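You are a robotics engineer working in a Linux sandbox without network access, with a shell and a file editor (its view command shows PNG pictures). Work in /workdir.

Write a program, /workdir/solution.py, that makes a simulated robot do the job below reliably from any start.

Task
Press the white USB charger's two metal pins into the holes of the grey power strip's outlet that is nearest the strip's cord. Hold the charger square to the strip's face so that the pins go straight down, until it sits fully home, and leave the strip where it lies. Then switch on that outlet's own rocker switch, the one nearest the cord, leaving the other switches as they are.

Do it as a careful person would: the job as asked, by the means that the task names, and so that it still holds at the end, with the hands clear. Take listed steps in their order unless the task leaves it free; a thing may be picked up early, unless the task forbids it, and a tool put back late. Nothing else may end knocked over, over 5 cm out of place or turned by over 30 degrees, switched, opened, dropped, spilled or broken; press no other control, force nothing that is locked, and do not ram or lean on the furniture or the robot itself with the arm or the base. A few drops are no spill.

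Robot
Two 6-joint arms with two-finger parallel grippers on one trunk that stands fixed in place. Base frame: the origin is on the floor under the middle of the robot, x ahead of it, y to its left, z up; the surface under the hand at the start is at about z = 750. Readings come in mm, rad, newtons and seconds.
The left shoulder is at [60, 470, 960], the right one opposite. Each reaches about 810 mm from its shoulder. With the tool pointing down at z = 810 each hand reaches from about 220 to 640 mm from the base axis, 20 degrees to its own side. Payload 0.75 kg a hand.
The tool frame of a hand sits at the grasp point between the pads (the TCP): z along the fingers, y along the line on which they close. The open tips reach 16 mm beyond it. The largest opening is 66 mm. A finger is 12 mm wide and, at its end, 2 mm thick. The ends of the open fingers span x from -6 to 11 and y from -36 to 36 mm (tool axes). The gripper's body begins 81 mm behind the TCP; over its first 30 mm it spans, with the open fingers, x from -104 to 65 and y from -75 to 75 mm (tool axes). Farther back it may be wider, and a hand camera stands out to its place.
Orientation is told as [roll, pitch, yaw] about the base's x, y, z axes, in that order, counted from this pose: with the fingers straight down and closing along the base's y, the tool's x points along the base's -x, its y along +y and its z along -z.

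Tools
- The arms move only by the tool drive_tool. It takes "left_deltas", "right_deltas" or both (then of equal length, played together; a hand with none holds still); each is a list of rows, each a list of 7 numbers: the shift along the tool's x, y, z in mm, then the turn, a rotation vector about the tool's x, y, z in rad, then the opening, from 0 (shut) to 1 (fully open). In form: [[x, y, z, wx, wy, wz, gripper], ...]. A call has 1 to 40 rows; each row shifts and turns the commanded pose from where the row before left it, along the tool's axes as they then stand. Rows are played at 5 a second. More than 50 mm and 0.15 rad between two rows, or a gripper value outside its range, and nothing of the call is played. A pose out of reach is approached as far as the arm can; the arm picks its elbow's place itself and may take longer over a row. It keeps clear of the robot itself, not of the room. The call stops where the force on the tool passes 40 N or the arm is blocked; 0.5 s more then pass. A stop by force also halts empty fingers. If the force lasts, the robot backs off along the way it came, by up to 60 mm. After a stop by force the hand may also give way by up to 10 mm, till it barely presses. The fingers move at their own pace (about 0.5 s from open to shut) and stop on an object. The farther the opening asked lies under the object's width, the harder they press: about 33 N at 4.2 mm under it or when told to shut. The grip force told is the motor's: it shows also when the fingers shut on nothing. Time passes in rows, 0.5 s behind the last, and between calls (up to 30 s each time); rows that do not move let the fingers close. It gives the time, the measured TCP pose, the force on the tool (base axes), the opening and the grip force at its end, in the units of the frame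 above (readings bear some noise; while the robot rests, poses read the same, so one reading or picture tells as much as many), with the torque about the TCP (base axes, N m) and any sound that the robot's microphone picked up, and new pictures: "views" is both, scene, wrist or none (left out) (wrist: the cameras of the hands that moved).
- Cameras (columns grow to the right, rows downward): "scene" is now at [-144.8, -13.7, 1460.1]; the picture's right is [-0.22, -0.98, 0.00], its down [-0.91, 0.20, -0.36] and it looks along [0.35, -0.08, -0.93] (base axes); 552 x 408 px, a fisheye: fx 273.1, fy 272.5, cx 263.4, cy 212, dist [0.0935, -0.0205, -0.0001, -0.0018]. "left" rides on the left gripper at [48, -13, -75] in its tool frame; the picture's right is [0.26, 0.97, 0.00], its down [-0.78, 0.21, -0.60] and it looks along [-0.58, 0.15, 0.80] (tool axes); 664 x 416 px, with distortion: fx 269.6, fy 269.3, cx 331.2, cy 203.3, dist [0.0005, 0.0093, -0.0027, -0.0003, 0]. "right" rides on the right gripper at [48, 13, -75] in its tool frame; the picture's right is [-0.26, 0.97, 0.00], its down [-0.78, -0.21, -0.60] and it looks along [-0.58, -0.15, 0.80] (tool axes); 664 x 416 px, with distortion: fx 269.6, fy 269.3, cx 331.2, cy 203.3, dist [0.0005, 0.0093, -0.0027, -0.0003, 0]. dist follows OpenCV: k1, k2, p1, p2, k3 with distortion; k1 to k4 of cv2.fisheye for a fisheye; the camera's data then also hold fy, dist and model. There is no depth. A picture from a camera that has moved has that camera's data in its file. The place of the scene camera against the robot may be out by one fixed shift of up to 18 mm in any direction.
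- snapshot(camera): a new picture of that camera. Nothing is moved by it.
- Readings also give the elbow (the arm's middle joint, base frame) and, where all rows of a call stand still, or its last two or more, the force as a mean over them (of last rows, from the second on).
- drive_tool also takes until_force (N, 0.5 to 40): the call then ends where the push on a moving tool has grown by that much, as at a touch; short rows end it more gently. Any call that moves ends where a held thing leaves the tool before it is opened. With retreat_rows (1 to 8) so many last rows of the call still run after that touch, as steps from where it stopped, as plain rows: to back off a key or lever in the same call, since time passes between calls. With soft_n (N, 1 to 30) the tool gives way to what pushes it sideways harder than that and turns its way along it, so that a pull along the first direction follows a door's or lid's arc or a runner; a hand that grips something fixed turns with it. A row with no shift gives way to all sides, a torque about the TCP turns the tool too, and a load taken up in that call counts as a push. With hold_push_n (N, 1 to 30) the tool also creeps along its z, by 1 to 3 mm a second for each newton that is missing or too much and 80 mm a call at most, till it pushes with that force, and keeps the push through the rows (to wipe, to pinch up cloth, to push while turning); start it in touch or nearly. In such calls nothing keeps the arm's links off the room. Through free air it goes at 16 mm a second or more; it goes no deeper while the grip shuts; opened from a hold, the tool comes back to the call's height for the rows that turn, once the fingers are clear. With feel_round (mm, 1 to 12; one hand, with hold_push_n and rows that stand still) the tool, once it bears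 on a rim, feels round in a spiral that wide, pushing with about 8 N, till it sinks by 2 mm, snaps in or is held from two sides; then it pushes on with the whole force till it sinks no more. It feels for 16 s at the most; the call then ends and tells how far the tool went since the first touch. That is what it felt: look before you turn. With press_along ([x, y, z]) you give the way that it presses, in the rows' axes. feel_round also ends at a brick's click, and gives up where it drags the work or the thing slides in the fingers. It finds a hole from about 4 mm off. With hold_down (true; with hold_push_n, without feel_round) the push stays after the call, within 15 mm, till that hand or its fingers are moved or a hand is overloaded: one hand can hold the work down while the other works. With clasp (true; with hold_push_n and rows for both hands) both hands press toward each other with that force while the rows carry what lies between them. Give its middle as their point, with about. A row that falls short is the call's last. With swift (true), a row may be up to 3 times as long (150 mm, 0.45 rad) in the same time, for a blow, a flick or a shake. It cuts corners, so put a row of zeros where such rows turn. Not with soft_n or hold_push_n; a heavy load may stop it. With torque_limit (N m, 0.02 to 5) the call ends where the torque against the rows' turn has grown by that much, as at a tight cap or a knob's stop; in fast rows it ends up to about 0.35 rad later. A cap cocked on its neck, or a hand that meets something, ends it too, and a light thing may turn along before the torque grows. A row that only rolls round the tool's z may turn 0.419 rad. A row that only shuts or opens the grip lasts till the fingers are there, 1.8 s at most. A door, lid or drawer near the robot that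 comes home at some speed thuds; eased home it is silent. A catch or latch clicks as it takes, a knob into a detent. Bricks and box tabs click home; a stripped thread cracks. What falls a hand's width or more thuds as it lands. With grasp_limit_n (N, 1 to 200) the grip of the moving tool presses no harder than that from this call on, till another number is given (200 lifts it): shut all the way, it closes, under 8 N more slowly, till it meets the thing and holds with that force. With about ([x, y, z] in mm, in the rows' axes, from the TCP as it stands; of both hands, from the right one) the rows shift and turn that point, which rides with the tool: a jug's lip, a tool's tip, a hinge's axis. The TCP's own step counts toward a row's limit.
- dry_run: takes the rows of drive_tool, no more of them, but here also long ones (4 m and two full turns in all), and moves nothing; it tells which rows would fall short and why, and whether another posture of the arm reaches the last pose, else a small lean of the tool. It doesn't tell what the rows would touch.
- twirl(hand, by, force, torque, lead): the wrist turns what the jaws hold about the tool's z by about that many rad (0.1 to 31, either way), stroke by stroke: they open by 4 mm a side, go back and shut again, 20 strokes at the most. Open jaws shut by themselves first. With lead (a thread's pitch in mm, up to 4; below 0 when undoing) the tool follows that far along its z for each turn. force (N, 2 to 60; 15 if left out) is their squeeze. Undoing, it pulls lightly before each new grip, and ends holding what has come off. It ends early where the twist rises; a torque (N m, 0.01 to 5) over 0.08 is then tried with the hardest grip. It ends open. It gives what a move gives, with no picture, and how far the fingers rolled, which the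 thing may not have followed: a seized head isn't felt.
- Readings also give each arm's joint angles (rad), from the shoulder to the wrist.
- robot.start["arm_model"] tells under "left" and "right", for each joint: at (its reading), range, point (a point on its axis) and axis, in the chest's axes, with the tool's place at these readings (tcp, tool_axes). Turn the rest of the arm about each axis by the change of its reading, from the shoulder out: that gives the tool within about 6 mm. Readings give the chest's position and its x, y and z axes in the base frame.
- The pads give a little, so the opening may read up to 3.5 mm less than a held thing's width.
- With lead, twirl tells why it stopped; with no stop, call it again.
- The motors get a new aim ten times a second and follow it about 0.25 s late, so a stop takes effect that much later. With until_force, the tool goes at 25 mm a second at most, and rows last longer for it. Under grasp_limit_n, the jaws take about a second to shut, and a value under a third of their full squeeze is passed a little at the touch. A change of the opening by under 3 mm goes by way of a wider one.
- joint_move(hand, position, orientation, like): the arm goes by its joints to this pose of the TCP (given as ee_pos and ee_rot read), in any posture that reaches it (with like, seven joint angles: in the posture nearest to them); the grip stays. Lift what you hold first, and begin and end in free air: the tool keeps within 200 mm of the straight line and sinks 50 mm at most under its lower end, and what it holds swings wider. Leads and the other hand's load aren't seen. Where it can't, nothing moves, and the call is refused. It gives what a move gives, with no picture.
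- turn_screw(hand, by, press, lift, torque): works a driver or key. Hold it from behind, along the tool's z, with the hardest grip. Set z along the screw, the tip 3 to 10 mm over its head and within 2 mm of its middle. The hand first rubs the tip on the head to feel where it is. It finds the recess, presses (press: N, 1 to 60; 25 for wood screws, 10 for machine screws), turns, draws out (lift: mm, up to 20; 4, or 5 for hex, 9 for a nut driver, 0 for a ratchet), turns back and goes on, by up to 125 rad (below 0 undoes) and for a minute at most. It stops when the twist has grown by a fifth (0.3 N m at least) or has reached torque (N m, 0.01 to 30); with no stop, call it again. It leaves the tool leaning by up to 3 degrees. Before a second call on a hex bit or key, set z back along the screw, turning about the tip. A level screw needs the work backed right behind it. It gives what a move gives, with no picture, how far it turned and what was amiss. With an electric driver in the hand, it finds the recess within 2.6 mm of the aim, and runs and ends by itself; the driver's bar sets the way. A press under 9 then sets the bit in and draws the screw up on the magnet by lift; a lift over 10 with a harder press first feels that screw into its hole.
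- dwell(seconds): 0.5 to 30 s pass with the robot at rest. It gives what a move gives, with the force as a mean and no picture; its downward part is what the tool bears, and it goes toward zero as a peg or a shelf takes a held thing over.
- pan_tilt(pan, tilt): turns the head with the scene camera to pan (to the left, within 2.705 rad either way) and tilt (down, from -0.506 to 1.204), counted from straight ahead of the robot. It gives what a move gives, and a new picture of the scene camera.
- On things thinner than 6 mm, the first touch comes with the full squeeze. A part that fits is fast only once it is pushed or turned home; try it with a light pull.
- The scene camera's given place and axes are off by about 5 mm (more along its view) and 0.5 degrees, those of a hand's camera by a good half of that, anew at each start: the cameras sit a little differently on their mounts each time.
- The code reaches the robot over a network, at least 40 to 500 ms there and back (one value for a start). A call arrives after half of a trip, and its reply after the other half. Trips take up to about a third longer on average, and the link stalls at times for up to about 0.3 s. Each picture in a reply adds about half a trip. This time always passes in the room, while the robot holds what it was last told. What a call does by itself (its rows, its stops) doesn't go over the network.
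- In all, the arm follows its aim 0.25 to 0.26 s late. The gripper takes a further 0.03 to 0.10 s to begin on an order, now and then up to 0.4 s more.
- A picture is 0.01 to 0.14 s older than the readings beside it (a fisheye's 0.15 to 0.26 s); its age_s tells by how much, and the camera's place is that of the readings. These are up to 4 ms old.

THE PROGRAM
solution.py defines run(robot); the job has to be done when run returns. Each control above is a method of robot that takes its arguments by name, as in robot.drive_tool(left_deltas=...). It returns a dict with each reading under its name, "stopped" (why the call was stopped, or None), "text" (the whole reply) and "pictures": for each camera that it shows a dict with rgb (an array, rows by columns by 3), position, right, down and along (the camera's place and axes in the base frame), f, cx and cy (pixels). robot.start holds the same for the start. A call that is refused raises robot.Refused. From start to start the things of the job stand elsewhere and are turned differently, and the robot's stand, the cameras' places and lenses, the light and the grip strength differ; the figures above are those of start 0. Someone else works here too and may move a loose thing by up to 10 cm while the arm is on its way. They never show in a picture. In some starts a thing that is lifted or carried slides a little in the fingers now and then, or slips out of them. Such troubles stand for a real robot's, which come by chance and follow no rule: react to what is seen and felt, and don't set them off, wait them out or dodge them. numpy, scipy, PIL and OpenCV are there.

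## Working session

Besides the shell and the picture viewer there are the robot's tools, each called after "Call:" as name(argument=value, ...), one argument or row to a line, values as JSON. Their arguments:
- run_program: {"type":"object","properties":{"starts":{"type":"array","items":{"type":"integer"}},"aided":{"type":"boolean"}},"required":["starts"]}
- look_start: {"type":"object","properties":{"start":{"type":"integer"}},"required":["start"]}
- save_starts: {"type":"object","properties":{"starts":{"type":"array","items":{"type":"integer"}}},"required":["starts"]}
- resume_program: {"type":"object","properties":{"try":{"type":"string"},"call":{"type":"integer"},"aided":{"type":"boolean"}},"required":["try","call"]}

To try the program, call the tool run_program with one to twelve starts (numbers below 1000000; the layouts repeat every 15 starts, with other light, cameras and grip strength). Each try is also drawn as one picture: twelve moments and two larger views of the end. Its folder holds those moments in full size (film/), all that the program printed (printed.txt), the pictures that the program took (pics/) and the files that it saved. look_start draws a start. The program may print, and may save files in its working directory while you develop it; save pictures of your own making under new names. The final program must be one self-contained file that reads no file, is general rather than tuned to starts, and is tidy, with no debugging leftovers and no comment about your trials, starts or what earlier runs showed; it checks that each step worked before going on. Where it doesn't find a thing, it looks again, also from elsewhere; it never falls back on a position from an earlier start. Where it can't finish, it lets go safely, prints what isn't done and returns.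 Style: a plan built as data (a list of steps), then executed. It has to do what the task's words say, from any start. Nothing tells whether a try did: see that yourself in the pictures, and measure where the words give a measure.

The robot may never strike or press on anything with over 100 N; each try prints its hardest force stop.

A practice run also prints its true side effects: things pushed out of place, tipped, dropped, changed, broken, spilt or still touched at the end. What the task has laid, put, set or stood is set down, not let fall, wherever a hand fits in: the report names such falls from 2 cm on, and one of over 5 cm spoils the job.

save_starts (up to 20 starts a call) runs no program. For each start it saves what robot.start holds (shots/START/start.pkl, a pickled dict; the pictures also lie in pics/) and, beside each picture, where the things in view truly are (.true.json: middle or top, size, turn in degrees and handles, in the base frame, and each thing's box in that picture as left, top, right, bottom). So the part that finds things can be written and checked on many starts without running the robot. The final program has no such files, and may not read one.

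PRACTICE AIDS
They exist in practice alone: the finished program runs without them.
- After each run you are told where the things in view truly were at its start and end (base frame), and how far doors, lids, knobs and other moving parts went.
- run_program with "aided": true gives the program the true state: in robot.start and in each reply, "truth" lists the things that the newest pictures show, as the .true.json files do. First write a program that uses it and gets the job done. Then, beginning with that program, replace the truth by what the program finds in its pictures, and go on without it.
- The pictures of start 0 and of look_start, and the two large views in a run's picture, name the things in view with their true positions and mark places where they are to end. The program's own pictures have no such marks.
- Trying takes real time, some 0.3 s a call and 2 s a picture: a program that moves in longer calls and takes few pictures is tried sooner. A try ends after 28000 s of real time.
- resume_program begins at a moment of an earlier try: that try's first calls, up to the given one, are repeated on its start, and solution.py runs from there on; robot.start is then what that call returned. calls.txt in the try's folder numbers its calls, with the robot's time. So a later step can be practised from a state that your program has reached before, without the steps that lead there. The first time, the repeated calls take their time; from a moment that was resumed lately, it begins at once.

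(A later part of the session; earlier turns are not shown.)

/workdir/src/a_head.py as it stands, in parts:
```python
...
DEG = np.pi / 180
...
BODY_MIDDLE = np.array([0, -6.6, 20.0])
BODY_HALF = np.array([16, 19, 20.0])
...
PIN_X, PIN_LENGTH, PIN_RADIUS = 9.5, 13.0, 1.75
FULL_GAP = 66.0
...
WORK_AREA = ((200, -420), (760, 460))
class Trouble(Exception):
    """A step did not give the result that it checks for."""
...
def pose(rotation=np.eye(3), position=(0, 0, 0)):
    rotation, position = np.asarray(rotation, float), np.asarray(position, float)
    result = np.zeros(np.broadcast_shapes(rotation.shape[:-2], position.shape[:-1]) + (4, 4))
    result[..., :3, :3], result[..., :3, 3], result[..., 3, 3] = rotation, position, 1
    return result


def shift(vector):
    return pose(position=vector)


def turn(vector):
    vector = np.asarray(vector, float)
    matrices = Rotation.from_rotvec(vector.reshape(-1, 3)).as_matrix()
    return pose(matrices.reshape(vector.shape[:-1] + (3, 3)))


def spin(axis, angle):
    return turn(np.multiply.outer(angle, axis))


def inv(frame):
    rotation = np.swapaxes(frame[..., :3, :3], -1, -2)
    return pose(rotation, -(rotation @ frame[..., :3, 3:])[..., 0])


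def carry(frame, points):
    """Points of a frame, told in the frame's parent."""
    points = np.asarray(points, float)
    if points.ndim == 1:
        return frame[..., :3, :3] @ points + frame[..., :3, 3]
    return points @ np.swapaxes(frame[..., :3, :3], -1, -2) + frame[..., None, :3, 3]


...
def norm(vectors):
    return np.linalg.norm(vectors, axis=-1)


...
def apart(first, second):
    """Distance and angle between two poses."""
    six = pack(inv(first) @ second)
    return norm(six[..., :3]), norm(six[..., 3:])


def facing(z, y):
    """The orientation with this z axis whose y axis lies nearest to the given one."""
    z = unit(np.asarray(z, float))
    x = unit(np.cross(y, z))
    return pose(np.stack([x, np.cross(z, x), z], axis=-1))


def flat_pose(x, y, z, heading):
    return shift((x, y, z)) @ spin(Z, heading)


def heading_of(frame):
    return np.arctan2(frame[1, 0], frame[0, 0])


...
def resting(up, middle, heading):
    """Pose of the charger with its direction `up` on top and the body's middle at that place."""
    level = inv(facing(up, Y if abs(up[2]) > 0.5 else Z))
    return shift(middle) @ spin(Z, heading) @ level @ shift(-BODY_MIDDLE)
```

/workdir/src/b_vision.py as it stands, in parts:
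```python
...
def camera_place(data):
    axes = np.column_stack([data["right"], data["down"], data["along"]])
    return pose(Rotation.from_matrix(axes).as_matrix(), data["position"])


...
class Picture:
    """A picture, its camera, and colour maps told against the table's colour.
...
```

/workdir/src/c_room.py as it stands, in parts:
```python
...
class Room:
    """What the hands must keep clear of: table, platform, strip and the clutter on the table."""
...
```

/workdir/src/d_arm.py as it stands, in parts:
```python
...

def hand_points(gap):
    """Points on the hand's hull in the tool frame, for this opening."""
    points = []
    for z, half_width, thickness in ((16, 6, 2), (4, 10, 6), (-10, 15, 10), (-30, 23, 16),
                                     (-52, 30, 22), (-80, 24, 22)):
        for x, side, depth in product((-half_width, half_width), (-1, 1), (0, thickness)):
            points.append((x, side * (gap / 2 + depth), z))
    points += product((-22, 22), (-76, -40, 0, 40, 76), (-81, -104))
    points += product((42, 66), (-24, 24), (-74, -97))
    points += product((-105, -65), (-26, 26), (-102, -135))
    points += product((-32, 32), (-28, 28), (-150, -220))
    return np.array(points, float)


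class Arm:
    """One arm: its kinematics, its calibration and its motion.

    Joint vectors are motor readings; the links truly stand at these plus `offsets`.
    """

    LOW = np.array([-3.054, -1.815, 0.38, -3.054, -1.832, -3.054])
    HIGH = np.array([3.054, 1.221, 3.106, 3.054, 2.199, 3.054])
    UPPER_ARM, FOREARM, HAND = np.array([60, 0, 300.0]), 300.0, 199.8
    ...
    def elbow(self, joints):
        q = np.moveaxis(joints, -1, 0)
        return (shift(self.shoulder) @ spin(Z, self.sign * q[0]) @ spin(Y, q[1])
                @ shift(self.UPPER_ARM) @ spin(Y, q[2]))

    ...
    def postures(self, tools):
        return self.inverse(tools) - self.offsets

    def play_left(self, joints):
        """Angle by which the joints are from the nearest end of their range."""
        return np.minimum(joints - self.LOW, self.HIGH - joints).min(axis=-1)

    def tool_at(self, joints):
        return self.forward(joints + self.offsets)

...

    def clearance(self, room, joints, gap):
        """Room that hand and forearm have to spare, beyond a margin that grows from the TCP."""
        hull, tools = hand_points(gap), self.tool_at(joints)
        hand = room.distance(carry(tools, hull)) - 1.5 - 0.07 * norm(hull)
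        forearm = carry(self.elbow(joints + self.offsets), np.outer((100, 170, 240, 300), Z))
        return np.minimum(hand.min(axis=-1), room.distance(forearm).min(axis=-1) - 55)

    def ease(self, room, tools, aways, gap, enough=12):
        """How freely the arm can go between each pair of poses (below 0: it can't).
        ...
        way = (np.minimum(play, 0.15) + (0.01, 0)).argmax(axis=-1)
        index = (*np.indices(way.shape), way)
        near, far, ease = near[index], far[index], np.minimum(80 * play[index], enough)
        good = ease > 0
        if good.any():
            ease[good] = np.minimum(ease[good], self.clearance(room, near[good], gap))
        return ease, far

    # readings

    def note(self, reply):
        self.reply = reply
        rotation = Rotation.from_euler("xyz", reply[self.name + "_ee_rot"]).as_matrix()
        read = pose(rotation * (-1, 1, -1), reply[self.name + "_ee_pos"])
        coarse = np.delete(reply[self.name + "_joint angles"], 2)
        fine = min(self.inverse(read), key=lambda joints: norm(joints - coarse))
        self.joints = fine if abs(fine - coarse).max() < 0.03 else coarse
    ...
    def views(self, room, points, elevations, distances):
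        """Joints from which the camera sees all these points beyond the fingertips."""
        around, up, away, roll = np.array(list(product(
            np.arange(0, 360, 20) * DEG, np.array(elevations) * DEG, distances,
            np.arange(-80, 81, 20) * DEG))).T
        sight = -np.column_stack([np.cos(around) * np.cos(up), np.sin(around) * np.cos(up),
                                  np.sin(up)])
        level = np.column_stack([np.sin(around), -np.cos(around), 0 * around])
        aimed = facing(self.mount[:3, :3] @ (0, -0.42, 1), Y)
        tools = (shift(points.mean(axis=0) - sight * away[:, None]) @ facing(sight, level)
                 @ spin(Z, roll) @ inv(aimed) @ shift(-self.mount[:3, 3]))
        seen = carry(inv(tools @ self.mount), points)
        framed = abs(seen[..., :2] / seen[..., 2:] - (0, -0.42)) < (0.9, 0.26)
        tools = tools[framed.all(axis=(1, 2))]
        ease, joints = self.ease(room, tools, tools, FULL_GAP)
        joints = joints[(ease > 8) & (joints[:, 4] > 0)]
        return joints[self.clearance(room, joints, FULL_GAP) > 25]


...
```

```bash
cd /workdir; python3 - <<'EOF'
p='src/a_head.py';s=open(p).read()
old=s[s.index('def spin('):s.index('def inv(')]
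new='''def spin(axis, angle):
    cross, angle = np.cross(np.eye(3), axis), np.asarray(angle, float)[..., None, None]
    return pose(np.eye(3) + np.sin(angle) * cross + (1 - np.cos(angle)) * (cross @ cross))


'''
s=s.replace(old,new);open(p,'w').write(s)
p='src/d_arm.py';s=open(p).read()
old=s[s.index('    def clearance('):s.index('    # readings')]
new='''    def clearance(self, room, joints, gap, with_table=True):
        """Room that hand and forearm have to spare, beyond a margin that grows from the TCP."""
        hull, tools = hand_points(gap), self.tool_at(joints)
        hand = room.distance(carry(tools, hull), with_table) - 1.5 - 0.07 * norm(hull)
        forearm = carry(self.elbow(joints + self.offsets), np.outer((100, 170, 240, 300), Z))
        return np.minimum(hand.min(axis=-1), room.distance(forearm).min(axis=-1) - 55)

    def effort(self, room, tools, gap, rise=0.0):
        """How cramped the arm is at each pose and this far above it (infinite: it can't be there).

        Also gives the joints for the upper pose.
        """
        low, high = self.postures(tools), self.postures(shift(rise * Z) @ tools)
        play = np.minimum(self.play_left(low), self.play_left(high)) - 0.04
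        play = np.minimum(play, np.minimum(abs(low[..., 4]), abs(high[..., 4])) - 0.12)
        play = np.where(abs(low - high).max(axis=-1) < 0.7, play, -1)
        way = (np.minimum(play, 0.2) - 0.005 * abs(low[..., 3])).argmax(axis=-1)
        index = (*np.indices(way.shape), way)
        low, high, play = low[index], high[index], play[index]
        effort, good = np.full(play.shape, np.inf), play > 0
        good[good] = self.clearance(room, low[good], gap) > 0
        effort[good] = (0.1 / (play[good] + 0.03)
                        + 6 / (self.clearance(room, low[good], gap, with_table=False) + 2))
        return effort, high

'''
s=s.replace(old,new)
s=s.replace('''        ease, joints = self.ease(room, tools, tools, FULL_GAP)
        joints = joints[(ease > 8) & (joints[:, 4] > 0)]
''','''        effort, joints = self.effort(room, tools, FULL_GAP)
        joints = joints[(effort < 1.2) & (joints[:, 4] > 0)]
''')
open(p,'w').write(s)
EOF
cat > src/e_plan.py <<'EOF'
# ---------------------------------------------------------------- choosing grasps

Move = namedtuple("Move", "arm hold place")  # hold: the tool's pose in the charger frame

OPEN_GAP = 58.0
LIFT = 50.0
HOVER = 25.0

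PLUG_HOLDS = np.array([shift(22 * Z) @ facing(-np.sin(lean) * Y - np.cos(lean) * Z, X)
                       for lean in np.array((50, 45, 55)) * DEG])
CARRY_HOLDS = np.array([shift(BODY_MIDDLE) @ facing(carry(spin(closing, angle), Z), closing)
                        @ shift(-6 * Z) for closing in (X, -X, Y, -Y)
                        for angle in np.arange(0, 360, 15) * DEG])


def grasp_efforts(arms, room, chargers, holds):
    """Effort of each arm (first axis) with each hold (second) on each resting charger (third)."""
    tools = chargers[None] @ holds[:, None]
    fitting = (abs(tools[..., 2, 1]) < 0.3) & (tools[..., 2, 2] < -0.4)
    efforts = np.full((len(arms), *fitting.shape), np.inf)
    for arm, own in zip(arms, efforts):
        own[fitting] = arm.effort(room, tools[fitting], OPEN_GAP, LIFT)[0]
    return efforts


def plug_efforts(arms, room, chargers):
    """Like grasp_efforts, for the holds that go on to the outlet."""
    at_outlet = [arm.effort(room, room.strip @ PLUG_HOLDS, OPEN_GAP, PIN_LENGTH + HOVER)[0]
                 for arm in arms]
    at_outlet = np.array(at_outlet) + 0.2 * np.arange(len(PLUG_HOLDS))
    return grasp_efforts(arms, room, chargers, PLUG_HOLDS) + at_outlet[..., None]


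def free_places(room, ups):
    """Poses in which the charger can be laid on bare table."""
    (x0, y0), (x1, y1) = WORK_AREA
    spots = np.array(list(product(range(x0 + 60, x1, 30), range(y0, y1, 30), [room.table])))
    spots = spots[room.distance(spots, with_table=False) > 45]
    return np.concatenate([resting(up, (spots + abs(up) @ BODY_HALF * Z)[:, None],
                                   np.arange(0, 360, 15) * DEG).reshape(-1, 4, 4) for up in ups])


def plan_move(arms, room, charger):
    """The next move: to the outlet (no place), or to a place from which that becomes possible."""
    def best(efforts):
        return np.unravel_index(efforts.argmin(), efforts.shape)

    direct = plug_efforts(arms, room, charger[None])[..., 0]
    if direct.min() > 6:
        picks = grasp_efforts(arms, room, charger[None], CARRY_HOLDS)
        for ups, detours in ((UPS[:1], 0), (UPS, 3)):
            places = free_places(room, ups)
            rest = plug_efforts(arms, room, places).min(axis=(0, 1))
            if not detours:
                places, rest = places[rest < np.inf], rest[rest < np.inf]
            lays = grasp_efforts(arms, room, places, CARRY_HOLDS)
            for _ in range(detours):
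                onward = (lays + rest).min(axis=2, keepdims=True)
                rest = np.minimum(rest, (lays + onward).min(axis=(0, 1)) + 5)
            distance, angle = apart(charger, places)
            totals = picks + lays + rest + distance / 500 + angle / 10
            if totals.min(initial=np.inf) < direct.min():
                arm, hold, place = best(totals)
                return Move(arms[arm], CARRY_HOLDS[hold], places[place])
            if direct.min() < np.inf:
                break
        else:
            raise Trouble("neither hand can get at the charger")
    arm, hold = best(direct)
    return Move(arms[arm], PLUG_HOLDS[hold], None)


EOF
cat > dev/t_vision.py <<'EOF'
import sys,pickle,time,json,glob
src=''.join(open(f).read() for f in sorted(glob.glob('/workdir/src/?_*.py')))
exec(compile(src,'src','exec'))
open('/tmp/src.py','w').write(src)
np.set_printoptions(precision=2,suppress=True,linewidth=200)
def truth(s):
    T={}
    for c in ['scene','left','right']:
        for t in json.load(open(f'/workdir/shots/{s}/pics/000_{c}.true.json'))['things']: T.setdefault(t['name'],t)
    return T
def true_strip(T):
    h=(T['power strip']['yaw']-90)*DEG
    if 'fifth outlet switch' not in T: return flat_pose(*T['fourth outlet switch']['centre'][:2],783,h)@shift((-43,37,0))
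    return flat_pose(*T['fifth outlet switch']['centre'][:2],783,h)@shift((0,37,0))
class Fake:
    def __init__(s,start): s.start=start
EOF
cat > dev/t3.py <<'EOF'
exec(open('/workdir/dev/t_vision.py').read())
for s in range(15):
    r=pickle.load(open(f'/workdir/shots/{s}/start.pkl','rb'));T=truth(s);S=true_strip(T)
    d=r['pictures']['scene'];sc=Picture(d,camera_place(d))
    arms=[Arm(Fake(r),n) for n in ('left','right')]
    room=Room();room.strip=S
    c=T['USB charger']
    print(s,'plug',[a.effort(room,S@PLUG_HOLDS,OPEN_GAP,38)[0].round(1) for a in arms],arms[0].effort(room,S@PLUG_HOLDS,OPEN_GAP,38)[1][0])
    for flip in (0,180):
        C=resting(Y,np.array([*c['centre'][:2],769.]),(c['yaw']+flip)*DEG)
        t=time.time()
        try:
            m=plan_move(arms,room,C)
            tl=C@m.hold
            print('   ',c['centre'],m.arm.name,'tilt',round(np.degrees(np.arccos(-tl[2,2]))),None if m.place is None else (carry(m.place,BODY_MIDDLE),round(np.degrees(apart(C,m.place)[1]))),round(time.time()-t,1))
        except Trouble as e: print('   ',e)
EOF
python3 dev/t3.py
```

```text
bash:  1644 Killed                     python3 dev/t3.py
```

```bash
cd /workdir; free -m; cat /sys/fs/cgroup/memory.max 2>/dev/null; python3 - <<'EOF'
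p='src/e_plan.py';s=open(p).read()
old=s[s.index('    tools = chargers[None] @ holds'):s.index('def plug_efforts')]
new='''    efforts = np.full((len(arms), len(holds), len(chargers)), np.inf, np.float32)
    for (a, arm), (h, hold) in product(enumerate(arms), enumerate(holds)):
        tools = chargers @ hold
        fitting = (abs(tools[:, 2, 1]) < 0.3) & (tools[:, 2, 2] < -0.4)
        if fitting.any():
            efforts[a, h, fitting] = arm.effort(room, tools[fitting], OPEN_GAP, LIFT)[0]
    return efforts


'''
s=s.replace(old,new)
s=s.replace('''    (x0, y0), (x1, y1) = WORK_AREA
    spots = np.array(list(product(range(x0 + 60, x1, 30), range(y0, y1, 30), [room.table])))
    spots = spots[room.distance(spots, with_table=False) > 45]
''','''    spots = np.array(list(product(range(270, 640, 30), range(-210, 330, 30), [room.table])))
    spots = spots[room.distance(spots, with_table=False) > 45][::1 if len(ups) == 1 else 3]
''')
open(p,'w').write(s)
EOF
/usr/bin/time -v python3 dev/t3.py 2>&1 | grep -v "^\s*[A-LN-Z]" | head -60
```

```text
               total        used        free      shared  buff/cache   available
Mem:            3987         229        3863          13          36        3757
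Swap:              0           0           0
bash: line 61: /usr/bin/time: No such file or directory
```

```bash
cd /workdir; time python3 dev/t3.py
```

```text
0 plug [array([inf, inf, inf]), array([inf, inf, inf])] [ 1.23  0.48  1.95  1.26 -0.35 -0.94]
    neither hand can get at the charger
    neither hand can get at the charger
1 plug [array([1.4, 1.6, 1.2]), array([inf, inf, inf])] [ 0.89  0.62  1.67  1.36  0.54 -1.84]
    neither hand can get at the charger
    neither hand can get at the charger
2 plug [array([1.4, 1.5, 1.2]), array([inf, inf, inf])] [ 0.48  0.59  1.73  1.07  1.05 -2.14]
    [377.0, -33.0, 769.0] left tilt 35 None 0.0
    [377.0, -33.0, 769.0] right tilt 15 (array([390., -90., 769.]), 173) 2.5
3 plug [array([1.3, 1.5, 1.2]), array([inf, inf, inf])] [ 0.38  0.5   1.91  1.08  1.06 -2.27]
    [510.0, -94.0, 769.0] right tilt 0 (array([420., -90., 769.]), 172) 2.0
    [510.0, -94.0, 769.0] right tilt 0 (array([420., -90., 769.]), 8) 1.8
4 plug [array([1.3, 1.5, 1.2]), array([inf, inf, inf])] [ 0.49  0.48  1.94  1.18  0.95 -2.23]
    [500.0, -36.0, 769.0] left tilt 35 None 0.0
    [500.0, -36.0, 769.0] right tilt 30 (array([420., -30., 769.]), 111) 1.8
5 plug [array([1.5, 1.8, 1.2]), array([inf, inf, inf])] [ 0.76  0.4   2.12 -1.14 -0.41  0.77]
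    [404.0, -115.0, 769.0] right tilt 15 (array([ 360., -120.,  769.]), 72) 1.7
    [404.0, -115.0, 769.0] right tilt 0 (array([ 360., -120.,  769.]), 108) 1.8
6 plug [array([1.4, 1.6, 1.3]), array([inf, inf, inf])] [ 0.26  0.49  1.92  0.66  1.41 -2.58]
    [328.0, -20.0, 769.0] right tilt 0 (array([330., -90., 769.]), 119) 1.6
    [328.0, -20.0, 769.0] right tilt 0 (array([390., -90., 769.]), 16) 1.9
7 plug [array([inf, 2.2, inf]), array([inf, inf, inf])] [ 0.94  0.3   2.3  -0.45 -0.36  0.29]
    [368.0, -25.0, 769.0] left tilt 15 (array([390., 300., 769.]), 2) 1.3
    [368.0, -25.0, 769.0] left tilt 15 (array([330., 240., 769.]), 2) 1.3
8 plug [array([1.7, 2.1, inf]), array([inf, inf, inf])] [ 0.9   0.27  2.36 -0.34 -0.38  0.22]
    [346.0, -149.0, 769.0] right tilt 0 (array([ 360., -120.,  769.]), 176) 1.3
    [346.0, -149.0, 769.0] left tilt 40 None 0.0
9 plug [array([1.6, 1.9, 1.3]), array([inf, inf, inf])] [ 0.88  0.46  1.98 -1.18 -0.34  0.89]
    neither hand can get at the charger
    neither hand can get at the charger
10 plug [array([inf, inf, inf]), array([inf, inf, inf])] [ 0.97  0.39  2.12 -0.98 -0.36  0.69]
    neither hand can get at the charger
    neither hand can get at the charger
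11 plug [array([1.5, 1.7, 1.4]), array([inf, inf, inf])] [ 0.71  0.83  1.25  1.07  0.79 -1.64]
    [359.0, -134.0, 769.0] right tilt 0 (array([ 330., -150.,  769.]), 148) 3.3
    [359.0, -134.0, 769.0] left tilt 40 None 0.0
12 plug [array([1.3, 1.5, 1.2]), array([inf, inf, inf])] [ 0.6   0.4   2.11 -1.67 -0.73  0.88]
    [498.0, -59.0, 769.0] right tilt 30 (array([390., -90., 769.]), 36) 2.5
    [498.0, -59.0, 769.0] right tilt 30 (array([420., -60., 769.]), 114) 1.8
13 plug [array([1.4, 1.5, 1.3]), array([inf, inf, inf])] [ 0.31  0.68  1.56  0.91  1.28 -2.19]
    [345.0, 8.0, 769.0] left tilt 15 (array([420.,  30., 769.]), 37) 2.0
    [345.0, 8.0, 769.0] left tilt 35 None 0.0Traceback (most recent call last):
  File "/workdir/dev/t3.py", line 3, in <module>
    r=pickle.load(open(f'/workdir/shots/{s}/start.pkl','rb'));T=truth(s);S=true_strip(T)
                                                                           ~~~~~~~~~~^^^
  File "<string>", line 13, in true_strip
KeyError: 'fourth outlet switch'

real	1m46.118s
user	1m44.897s
sys	0m1.151s
```

```bash
cd /workdir
python3 - <<'EOF'
import re
s=open('dev/t_vision.py').read()
s=s.replace("""    if 'fifth outlet switch' not in T: return flat_pose(*T['fourth outlet switch']['centre'][:2],783,h)@shift((-43,37,0))
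""","""    if 'fifth outlet switch' not in T: return flat_pose(*T['power strip']['centre'][:2],783,h)@shift((-79,18.5,0))
""")
open('dev/t_vision.py','w').write(s)
EOF
cat > dev/t4.py <<'EOF'
exec(open('/workdir/dev/t_vision.py').read())
for s in [0,7,10,9,1,14]:
    r=pickle.load(open(f'/workdir/shots/{s}/start.pkl','rb'));T=truth(s);S=true_strip(T)
    arms=[Arm(Fake(r),n) for n in ('left','right')]
    room=Room();room.strip=S
    c=T['USB charger']
    print(s,S[:3,3],np.degrees(heading_of(S)),c['centre'],c['yaw'],carry(inv(S),c['centre']))
    for b in (35,40,45,50,55,60):
        H=shift(22 * Z) @ facing(-np.sin(b*DEG) * Y - np.cos(b*DEG) * Z, X)
        q=arms[0].postures(S@H);q2=arms[0].postures(shift(38*Z)@S@H)
        print('  ',b,q[1],q2[1],arms[0].clearance(room,q[1],58).round(1))
    C=resting(Y,np.array([*c['centre'][:2],769.]),(c['yaw'])*DEG)
    E=grasp_efforts(arms,room,C[None],CARRY_HOLDS)[...,0]
    for a,h in zip(*np.nonzero(E<np.inf)): print('   pick',a,h,E[a,h],(C@CARRY_HOLDS[h])[:3,2])
EOF
python3 dev/t4.py
```

```text
0 [298.84  -2.84 783.  ] 45.0 [539.0, -43.0, 769.0] -163.0 [ 141.42 -198.22  -14.  ]
   35 [ 1.19  0.56  1.8   2.3  -0.31 -1.99] [ 1.19  0.48  1.79  2.49 -0.38 -2.18] 1.5
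   40 [ 1.2   0.56  1.86  1.83 -0.27 -1.51] [ 1.2   0.47  1.85  2.13 -0.31 -1.82] -2.9
   45 [ 1.21  0.57  1.91  1.35 -0.31 -1.03] [ 1.21  0.47  1.9   1.66 -0.3  -1.36] -4.5
   50 [ 1.23  0.58  1.95  1.03 -0.39 -0.7 ] [ 1.23  0.48  1.95  1.26 -0.35 -0.94] -7.2
   55 [ 1.24  0.6   1.98  0.84 -0.5  -0.5 ] [ 1.24  0.49  1.99  0.99 -0.44 -0.67] -14.0
   60 [ 1.25  0.63  2.01  0.73 -0.62 -0.38] [ 1.25  0.52  2.03  0.82 -0.56 -0.5 ] -16.7
   pick 0 3 1.6799237 [ 0.21 -0.68 -0.71]
7 [302.36  89.53 783.  ] 25.000000000000004 [368.0, -25.0, 769.0] 137.0 [  11.08 -131.54  -14.  ]
   35 [ 0.96  0.38  2.16 -1.56 -0.1   1.41] [ 0.96  0.28  2.14 -2.43 -0.15  2.29] 1.5
   40 [ 0.95  0.39  2.21 -0.68 -0.19  0.53] [ 0.95  0.28  2.2  -1.35 -0.12  1.21] 1.9
   45 [ 0.94  0.4   2.26 -0.43 -0.32  0.28] [ 0.94  0.28  2.26 -0.66 -0.22  0.52] 2.2
   50 [ 0.94  0.43  2.3  -0.34 -0.47  0.17] [ 0.94  0.3   2.3  -0.45 -0.36  0.29] -2.8
   55 [ 0.93  0.46  2.33 -0.29 -0.62  0.12] [ 0.93  0.33  2.34 -0.35 -0.5   0.19] -4.3
   60 [ 0.92  0.51  2.36 -0.26 -0.78  0.08] [ 0.92  0.36  2.37 -0.3  -0.66  0.13] -10.7
   pick 0 3 1.6740271 [-0.48 -0.52 -0.71]
   pick 0 4 0.8566149 [-0.34 -0.37 -0.87]
   pick 0 5 0.75459206 [-0.18 -0.19 -0.97]
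   pick 0 6 0.9193362 [-0. -0. -1.]
   pick 0 42 0.9193362 [ 0.  0. -1.]
   pick 0 43 0.75459206 [-0.18 -0.19 -0.97]
   pick 0 44 0.97430056 [-0.34 -0.37 -0.87]
   pick 1 5 3.3050601 [-0.18 -0.19 -0.97]
   pick 1 6 2.2868803 [-0. -0. -1.]
   pick 1 7 1.1747196 [ 0.18  0.19 -0.97]
   pick 1 8 0.73702323 [ 0.34  0.37 -0.87]
   pick 1 9 1.874771 [ 0.48  0.52 -0.71]
   pick 1 39 1.7605417 [ 0.48  0.52 -0.71]
   pick 1 40 0.6970476 [ 0.34  0.37 -0.87]
   pick 1 41 0.36313364 [ 0.18  0.19 -0.97]
   pick 1 42 0.4824732 [ 0.  0. -1.]
   pick 1 43 2.2949617 [-0.18 -0.19 -0.97]
10 [287.31  35.19 783.  ] 12.0 [478.0, -128.0, 769.0] -62.0 [ 152.6  -199.27  -14.  ]
   35 [ 1.01  0.47  1.98 -2.07 -0.23  1.79] [ 1.01  0.38  1.97 -2.38 -0.29  2.11] 1.5
   40 [ 1.    0.47  2.03 -1.45 -0.23  1.16] [ 1.    0.37  2.02 -1.89 -0.24  1.61] 1.9
   45 [ 0.98  0.48  2.08 -1.01 -0.31  0.71] [ 0.98  0.38  2.08 -1.34 -0.27  1.06] -0.3
   50 [ 0.97  0.5   2.12 -0.78 -0.43  0.47] [ 0.97  0.39  2.12 -0.98 -0.36  0.69] -6.4
   55 [ 0.96  0.53  2.15 -0.65 -0.56  0.33] [ 0.96  0.41  2.16 -0.77 -0.48  0.48] -7.9
   60 [ 0.95  0.56  2.18 -0.58 -0.7   0.25] [ 0.95  0.44  2.2  -0.66 -0.61  0.35] -10.7
   pick 1 3 1.0133833 [ 0.62  0.33 -0.71]
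   pick 1 4 0.56335926 [ 0.44  0.23 -0.87]
   pick 1 5 0.267926 [ 0.23  0.12 -0.97]
   pick 1 6 0.36712947 [ 0.  0. -1.]
   pick 1 7 1.7310565 [-0.23 -0.12 -0.97]
   pick 1 41 1.7310565 [-0.23 -0.12 -0.97]
   pick 1 42 1.0671465 [-0. -0. -1.]
   pick 1 43 0.65435183 [ 0.23  0.12 -0.97]
   pick 1 44 0.56335926 [ 0.44  0.23 -0.87]
   pick 1 45 1.0133833 [ 0.62  0.33 -0.71]
9 [344.8   30.57 783.  ] 16.0 [606.0, -91.0, 769.0] 64.0 [ 217.57 -188.85  -14.  ]
   35 [ 0.92  0.55  1.83 -2.29 -0.28  1.99] [ 0.92  0.46  1.82 -2.49 -0.35  2.21] 1.5
   40 [ 0.9   0.54  1.89 -1.77 -0.25  1.47] [ 0.9   0.45  1.88 -2.1  -0.29  1.82] 1.9
   45 [ 0.89  0.55  1.94 -1.27 -0.29  0.97] [ 0.89  0.45  1.93 -1.6  -0.28  1.31] 2.5
   50 [ 0.88  0.56  1.98 -0.95 -0.39  0.64] [ 0.88  0.46  1.98 -1.18 -0.34  0.89] 3.1
   55 [ 0.87  0.59  2.02 -0.77 -0.5   0.46] [ 0.87  0.48  2.02 -0.92 -0.44  0.62] 3.9
   60 [ 0.86  0.61  2.04 -0.67 -0.63  0.34] [ 0.86  0.5   2.06 -0.76 -0.56  0.45] 4.8
1 [338.29 -32.02 783.  ] -2.0 [362.0, -120.0, 769.0] 85.0 [ 26.76 -87.1  -14.  ]
   35 [ 0.94  0.7   1.51 -2.39 -0.55  1.9 ] [ 0.94  0.63  1.5  -2.48 -0.61  2.  ] 1.5
   40 [ 0.92  0.7   1.57 -2.15 -0.51  1.66] [ 0.92  0.62  1.56 -2.27 -0.56  1.79] 1.9
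   45 [ 0.91  0.7   1.62 -1.89 -0.5   1.39] [ 0.91  0.62  1.62 -2.03 -0.53  1.55] 2.5
   50 [ 0.89  0.71  1.66 -1.64 -0.53  1.14] [ 0.89  0.62  1.67 -1.78 -0.54  1.3 ] 3.1
   55 [ 0.87  0.72  1.7  -1.43 -0.59  0.92] [ 0.87  0.63  1.7  -1.55 -0.58  1.07] 3.9
   60 [ 0.86  0.75  1.72 -1.27 -0.66  0.76] [ 0.86  0.65  1.74 -1.37 -0.64  0.88] 4.8
14 [251.78  43.14 783.  ] 52.0 [536.0, -41.0, 769.0] -38.0 [ 108.68 -275.76  -14.  ]
   35 [ 1.29  0.45  2.02  1.97 -0.38 -1.46] [ 1.29  0.35  2.01  2.2  -0.43 -1.7 ] -18.9
   40 [ 1.32  0.46  2.07  1.64 -0.4  -1.11] [ 1.32  0.36  2.06  1.88 -0.42 -1.38] -27.4
   45 [ 1.34  0.47  2.11  1.37 -0.47 -0.83] [ 1.34  0.36  2.11  1.59 -0.46 -1.08] -36.0
   50 [ 1.36  0.49  2.14  1.18 -0.56 -0.62] [ 1.36  0.38  2.15  1.35 -0.53 -0.83] -44.6
   55 [ 1.38  0.52  2.17  1.05 -0.67 -0.48] [ 1.38  0.41  2.18  1.18 -0.62 -0.64] -44.2
   60 [ 1.4   0.56  2.19  0.97 -0.78 -0.37] [ 1.4   0.44  2.2   1.06 -0.73 -0.5 ] -51.5
   pick 1 3 1.0789229 [ 0.44  0.56 -0.71]
   pick 1 4 0.39881927 [ 0.31  0.39 -0.87]
   pick 1 5 1.162932 [ 0.16  0.2  -0.97]
   pick 1 43 1.162932 [ 0.16  0.2  -0.97]
   pick 1 44 0.5030493 [ 0.31  0.39 -0.87]
   pick 1 45 1.0789229 [ 0.44  0.56 -0.71]
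```

```bash
cd /workdir; python3 - <<'EOF'
p='src/d_arm.py';s=open(p).read()
old=s[s.index('def hand_points('):s.index('class Arm:')]
new='''def hand_points(gap):
    """Points on the hand's hull in the tool frame, for this opening (or for each of several)."""
    fingers = np.array([(x, side * depth, z, side / 2) for z, half_width, thickness in (
        (16, 6, 2), (4, 10, 6), (-10, 15, 10), (-30, 23, 16), (-52, 30, 22), (-80, 24, 22))
        for x, side, depth in product((-half_width, half_width), (-1, 1), (0, thickness))])
    rail = product((-22, 22), (-76, -40, 0, 40, 76), (-81, -104), [0])
    camera = product((42, 66), (-24, 24), (-74, -97), [0])
    motor = product((-105, -65), (-26, 26), (-102, -135), [0])
    wrist = product((-32, 32), (-28, 28), (-150, -220), [0])
    points = np.vstack([fingers, *rail, *camera, *motor, *wrist])
    return points[:, :3] + np.multiply.outer(gap, np.outer(points[:, 3], Y))


'''
s=s.replace(old,new)
s=s.replace('''        effort, good = np.full(play.shape, np.inf), play > 0
        good[good] = self.clearance(room, low[good], gap) > 0
        effort[good] = (0.1 / (play[good] + 0.03)
                        + 6 / (self.clearance(room, low[good], gap, with_table=False) + 2))
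''','''        effort, good, gap = np.full(play.shape, np.inf), play > 0, np.broadcast_to(gap, play.shape)
        good[good] = self.clearance(room, low[good], gap[good]) > 0
        effort[good] = (0.1 / (play[good] + 0.03)
                        + 6 / (self.clearance(room, low[good], gap[good], with_table=False) + 2))
''')
open(p,'w').write(s)
EOF
cat > src/e_plan.py <<'EOF'
# ---------------------------------------------------------------- choosing grasps

Hold = namedtuple("Hold", "tool gap drawback")  # the tool's pose is told in the charger frame
Move = namedtuple("Move", "arm hold place")

LIFT = 50.0
HOVER = 25.0
SEATS = (pose(), spin(Z, np.pi))  # the two ways in which the pins fit the outlet
SEAT_DRAWBACKS = np.array([0, 8.0])


def plug_holds():
    """Holds that lean so far that the hand can turn the pins down and its camera sees them."""
    return [Hold(shift(22 * Z) @ facing(-np.sin(lean * DEG) * Y - np.cos(lean * DEG) * Z, X),
                 2 * BODY_HALF[0] + spare, abs(lean - 49) / 15 + (26 - spare) / 10)
            for lean, spare in product((40, 45, 50, 55), (26, 14))]


def carry_holds(skews=((0, 0),), backs=(6,), spares=(26,)):
    """Holds across either pair of the body's sides; the skews turn them about the tool's x and z."""
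    holds = []
    for closing, (lean, twist), back, spare in product((X, -X, Y, -Y), skews, backs, spares):
        skew = turn((lean * DEG, 0, twist * DEG))
        drawback = np.hypot(lean, twist) / 6 + (back - 6) / 6 + (26 - spare) / 10
        if spare > 20 or lean == twist == 0:
            square = facing(spin(closing, np.arange(0, 360, 15) * DEG)[:, :3, 2], closing)
            holds += [Hold(tool, 2 * abs(closing) @ BODY_HALF + spare, drawback)
                      for tool in shift(BODY_MIDDLE) @ square @ skew @ shift(-back * Z)]
    return holds


PLUG_HOLDS = plug_holds()
PLAIN_HOLDS = carry_holds()
CARRY_HOLDS = carry_holds(list(product((0, -12, 12, -22, 22), (0, -15, 15))), (6, 12, 18), (26, 14))


def grasp_efforts(arm, room, chargers, holds):
    """The arm's effort with each hold (rows) on each resting charger (columns)."""
    tools, gaps, drawbacks = (np.array(column) for column in zip(*holds))
    rising = np.einsum("cj,hjk->hck", chargers[:, 2, :3], tools[:, :3, 1:3])
    pairs = np.argwhere((abs(rising[..., 0]) < 0.4) & (rising[..., 1] < -0.4))
    efforts = np.full((len(holds), len(chargers)), np.inf)
    for begin in range(0, len(pairs), 4000):
        h, c = pairs[begin:begin + 4000].T
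        efforts[h, c] = arm.effort(room, chargers[c] @ tools[h], gaps[h], LIFT)[0] + drawbacks[h]
    return efforts


def seat_efforts(arm, room, tool):
    """The arm's effort at the outlet for each seat, with the charger held by a tool at that pose."""
    tools = room.strip @ np.array(SEATS) @ tool
    return arm.effort(room, tools, 2 * BODY_HALF[0] + 20, PIN_LENGTH + HOVER)[0] + SEAT_DRAWBACKS


def plug_efforts(arms, room, chargers):
    """Effort of bringing each charger (last axis) to the outlet, by arm and hold."""
    efforts = np.full((len(arms), len(PLUG_HOLDS), len(chargers)), np.inf)
    for arm, own in zip(arms, efforts):
        seats = np.array([[seat_efforts(arm, room, hold.tool).min()] for hold in PLUG_HOLDS])
        if seats.min() < np.inf:
            own[:] = grasp_efforts(arm, room, chargers, PLUG_HOLDS) + seats
    return efforts


def free_places(room, ups, step):
    """Poses in which the charger can be laid on bare table."""
    spots = np.array(list(product(range(270, 640, step), range(-210, 330, step), [room.table])))
    spots = spots[room.distance(spots, with_table=False) > 45]
    return np.concatenate([resting(up, (spots + abs(up) @ BODY_HALF * Z)[:, None],
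                                   np.arange(0, 360, 15) * DEG).reshape(-1, 4, 4) for up in ups])


def plan_move(arms, room, charger):
    """The next move: to the outlet (no place), or to a place from which that is easier."""
    direct = plug_efforts(arms, room, charger[None])[..., 0]
    arm, hold = np.unravel_index(direct.argmin(), direct.shape)
    best, least = Move(arms[arm], PLUG_HOLDS[hold], None), direct.min()
    for ups, step, detours in ((UPS[:1], 30, 0), (UPS, 55, 3)):
        if least < (np.inf if detours else 6):
            return best
        places = free_places(room, ups, step)
        rest = plug_efforts(arms, room, places).min(axis=(0, 1)) + 2
        if detours:
            lays = np.vstack([grasp_efforts(arm, room, places, PLAIN_HOLDS) for arm in arms])
            for _ in range(detours):
                onward = (lays + rest).min(axis=1, keepdims=True)
                rest = np.minimum(rest, (lays + onward).min(axis=0) + 5)
        distance, angle = apart(charger, places)
        rest = rest + distance / 500 + angle / 10
        places, rest = places[rest < np.inf], rest[rest < np.inf]
        for arm in arms:
            picks = grasp_efforts(arm, room, charger[None], CARRY_HOLDS)[:, 0]
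            for k in np.argsort(picks)[:20]:
                if picks[k] + rest.min(initial=np.inf) < least:
                    totals = picks[k] + grasp_efforts(arm, room, places, [CARRY_HOLDS[k]])[0] + rest
                    if totals.min() < least:
                        best, least = Move(arm, CARRY_HOLDS[k], places[totals.argmin()]), totals.min()
    if least == np.inf:
        raise Trouble("neither hand can get at the charger")
    return best


EOF
cat > dev/t3.py <<'EOF'
exec(open('/workdir/dev/t_vision.py').read())
for s in range(15):
    r=pickle.load(open(f'/workdir/shots/{s}/start.pkl','rb'));T=truth(s);S=true_strip(T)
    arms=[Arm(Fake(r),n) for n in ('left','right')]
    room=Room();room.strip=S
    c=T['USB charger']
    print(s,'seat',[np.array([seat_efforts(a,room,h.tool) for h in PLUG_HOLDS[::2]]).T.round(1).tolist() for a in arms])
    for flip in (0,90,180):
        C=resting(Y,np.array([*c['centre'][:2],769.]),(c['yaw']+flip)*DEG)
        t=time.time()
        try:
            m=plan_move(arms,room,C)
            tl=C@m.hold.tool
            print('   ',c['centre'],m.arm.name,'tilt',round(np.degrees(np.arccos(-tl[2,2]))),'gap',m.hold.gap,'db',round(m.hold.drawback,1),None if m.place is None else (carry(m.place,BODY_MIDDLE),m.place[2,:3],round(np.degrees(apart(C,m.place)[1]))),round(time.time()-t,1))
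        except Trouble as e: print('   ',e,round(time.time()-t,1))
EOF
time python3 dev/t3.py
```

```text
0 seat [[[inf, inf, inf, inf], [inf, inf, inf, inf]], [[inf, inf, inf, inf], [9.7, 9.5, 9.4, 9.3]]]
    [539.0, -43.0, 769.0] left tilt 45 gap 58.0 db 0.0 (array([480., -90., 769.]), array([0., 1., 0.]), 2) 1.0
    [539.0, -43.0, 769.0] right tilt 30 gap 58.0 db 0.0 (array([ 420., -210.,  769.]), array([0., 1., 0.]), 62) 1.1
    [539.0, -43.0, 769.0] left tilt 45 gap 58.0 db 0.0 (array([330., 180., 769.]), array([0., 1., 0.]), 133) 1.3
1 seat [[[1.7, 1.5, 1.4, 1.2], [inf, inf, inf, inf]], [[inf, inf, inf, inf], [9.7, 9.5, 9.4, 9.2]]]
    [362.0, -120.0, 769.0] right tilt 15 gap 46.0 db 1.2 (array([330.,  60., 769.]), array([0., 1., 0.]), 100) 4.2
    [362.0, -120.0, 769.0] right tilt 15 gap 58.0 db 0.0 (array([330.,  60., 769.]), array([0., 1., 0.]), 170) 3.3
    [362.0, -120.0, 769.0] right tilt 15 gap 46.0 db 1.2 (array([ 300., -150.,  769.]), array([0., 1., 0.]), 95) 3.9
2 seat [[[1.6, 1.5, 1.3, 1.2], [9.8, 9.7, 9.7, 9.9]], [[inf, inf, inf, inf], [9.9, 9.7, 10.0, 10.5]]]
    [377.0, -33.0, 769.0] left tilt 35 gap 58.0 db 0.4 None 0.1
    [377.0, -33.0, 769.0] right tilt 15 gap 58.0 db 0.0 (array([390., -90., 769.]), array([0., 1., 0.]), 83) 4.1
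    [377.0, -33.0, 769.0] right tilt 15 gap 58.0 db 0.0 (array([390., -90., 769.]), array([0., 1., 0.]), 173) 3.5
3 seat [[[1.6, 1.4, 1.3, 1.2], [9.7, 9.5, 9.4, 9.3]], [[inf, inf, inf, inf], [inf, 10.4, 9.9, 10.0]]]
    [510.0, -94.0, 769.0] right tilt 0 gap 58.0 db 0.0 (array([420., -90., 769.]), array([0., 1., 0.]), 172) 2.3
    [510.0, -94.0, 769.0] right tilt 15 gap 58.0 db 0.0 (array([390., -90., 769.]), array([0., 1., 0.]), 68) 2.5
    [510.0, -94.0, 769.0] right tilt 0 gap 58.0 db 0.0 (array([420., -90., 769.]), array([0., 1., 0.]), 8) 2.2
4 seat [[[1.6, 1.4, 1.3, 1.1], [9.7, 9.6, 9.5, 9.5]], [[inf, inf, inf, inf], [9.9, 9.7, 10.0, 10.2]]]
    [500.0, -36.0, 769.0] left tilt 35 gap 58.0 db 0.4 None 0.0
    [500.0, -36.0, 769.0] right tilt 45 gap 58.0 db 0.0 (array([420., -30., 769.]), array([0., 1., 0.]), 6) 4.5
    [500.0, -36.0, 769.0] right tilt 30 gap 58.0 db 0.0 (array([420., -30., 769.]), array([0., 1., 0.]), 111) 2.5
5 seat [[[2.0, 1.7, 1.4, 1.2], [inf, inf, inf, inf]], [[inf, inf, inf, inf], [9.8, 9.7, 9.5, 9.4]]]
    [404.0, -115.0, 769.0] right tilt 15 gap 58.0 db 0.0 (array([ 360., -120.,  769.]), array([0., 1., 0.]), 72) 4.3
    [404.0, -115.0, 769.0] left tilt 40 gap 58.0 db 0.1 None 0.0
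    [404.0, -115.0, 769.0] right tilt 0 gap 58.0 db 0.0 (array([390., -90., 769.]), array([0., 1., 0.]), 93) 4.1
6 seat [[[1.7, 1.5, 1.4, 1.2], [9.6, 9.5, 9.4, inf]], [[inf, inf, inf, inf], [inf, inf, inf, inf]]]
    [328.0, -20.0, 769.0] right tilt 0 gap 58.0 db 0.0 (array([330., -90., 769.]), array([0., 1., 0.]), 119) 1.5
    [328.0, -20.0, 769.0] left tilt 35 gap 58.0 db 0.4 None 0.0
    [328.0, -20.0, 769.0] right tilt 0 gap 58.0 db 0.0 (array([390., -90., 769.]), array([0., 1., 0.]), 16) 1.5
7 seat [[[inf, 2.2, inf, inf], [inf, inf, inf, inf]], [[inf, inf, inf, inf], [9.8, 9.6, 9.4, 9.3]]]
    [368.0, -25.0, 769.0] left tilt 15 gap 58.0 db 0.0 (array([390., 300., 769.]), array([0., 1., 0.]), 2) 2.5
    [368.0, -25.0, 769.0] left tilt 15 gap 58.0 db 0.0 (array([330., 240., 769.]), array([0., 1., 0.]), 103) 3.0
    [368.0, -25.0, 769.0] left tilt 15 gap 58.0 db 0.0 (array([330., 240., 769.]), array([0., 1., 0.]), 2) 3.3
8 seat [[[inf, 2.0, 1.7, inf], [inf, inf, inf, inf]], [[inf, inf, inf, inf], [10.0, 9.8, 9.6, 9.5]]]
    [346.0, -149.0, 769.0] right tilt 0 gap 58.0 db 0.0 (array([ 360., -120.,  769.]), array([0., 1., 0.]), 176) 3.5
    [346.0, -149.0, 769.0] right tilt 0 gap 58.0 db 0.0 (array([ 330., -150.,  769.]), array([0., 1., 0.]), 94) 2.9
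    [346.0, -149.0, 769.0] left tilt 40 gap 58.0 db 0.1 None 0.0
9 seat [[[2.1, 1.8, 1.5, 1.3], [inf, inf, inf, inf]], [[inf, inf, inf, inf], [9.7, 9.5, 9.4, 9.2]]]
    [606.0, -91.0, 769.0] right tilt 32 gap 58.0 db 3.0 (array([390., -90., 769.]), array([0., 1., 0.]), 11) 4.4
    [606.0, -91.0, 769.0] right tilt 30 gap 58.0 db 0.0 (array([330., -90., 769.]), array([0., 1., 0.]), 139) 3.7
    [606.0, -91.0, 769.0] right tilt 46 gap 58.0 db 3.0 (array([300., -90., 769.]), array([0., 1., 0.]), 116) 3.7
10 seat [[[2.2, inf, inf, inf], [inf, inf, inf, inf]], [[inf, inf, inf, inf], [9.7, 9.5, 9.3, 9.2]]]
    [478.0, -128.0, 769.0] right tilt 15 gap 58.0 db 0.0 (array([ 420., -210.,  769.]), array([0., 1., 0.]), 103) 2.8
    [478.0, -128.0, 769.0] right tilt 35 gap 58.0 db 0.4 None 2.0
    [478.0, -128.0, 769.0] right tilt 35 gap 58.0 db 0.4 None 2.0
11 seat [[[1.8, 1.6, 1.5, 1.3], [inf, inf, inf, inf]], [[inf, inf, inf, inf], [9.7, 9.5, 9.4, 9.2]]]
    [359.0, -134.0, 769.0] right tilt 0 gap 58.0 db 0.0 (array([ 330., -150.,  769.]), array([0., 1., 0.]), 148) 4.8
    [359.0, -134.0, 769.0] right tilt 30 gap 58.0 db 0.0 (array([330.,  90., 769.]), array([0., 1., 0.]), 62) 4.0
    [359.0, -134.0, 769.0] left tilt 40 gap 58.0 db 0.1 None 0.0
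12 seat [[[1.7, 1.5, 1.3, 1.1], [9.8, 9.8, 9.9, 10.6]], [[inf, inf, inf, inf], [9.8, 9.6, 9.5, 9.3]]]
    [498.0, -59.0, 769.0] right tilt 30 gap 58.0 db 0.0 (array([390., -90., 769.]), array([0., 1., 0.]), 36) 4.9
    [498.0, -59.0, 769.0] right tilt 30 gap 58.0 db 0.0 (array([420., -60., 769.]), array([0., 1., 0.]), 24) 2.9
    [498.0, -59.0, 769.0] right tilt 30 gap 58.0 db 0.0 (array([420., -60., 769.]), array([0., 1., 0.]), 114) 3.6
13 seat [[[1.7, 1.5, 1.3, 1.2], [9.7, 9.6, 9.4, 9.3]], [[inf, inf, inf, inf], [inf, inf, inf, inf]]]
    [345.0, 8.0, 769.0] left tilt 15 gap 58.0 db 0.0 (array([420.,  30., 769.]), array([0., 1., 0.]), 37) 1.9
    [345.0, 8.0, 769.0] left tilt 15 gap 58.0 db 0.0 (array([360.,  90., 769.]), array([0., 1., 0.]), 52) 1.6
    [345.0, 8.0, 769.0] left tilt 35 gap 58.0 db 0.4 None 0.0
14 seat [[[inf, inf, inf, inf], [10.5, inf, inf, inf]], [[inf, inf, inf, inf], [9.7, 9.6, 9.5, 9.3]]]
    [536.0, -41.0, 769.0] right tilt 30 gap 58.0 db 0.0 (array([ 420., -180.,  769.]), array([0., 1., 0.]), 112) 2.4
    [536.0, -41.0, 769.0] left tilt 45 gap 58.0 db 0.0 (array([450., -90., 769.]), array([0., 1., 0.]), 8) 2.4
    [536.0, -41.0, 769.0] right tilt 40 gap 58.0 db 0.1 None 2.2
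real	1m53.985s
user	1m39.246s
sys	0m14.580s
```

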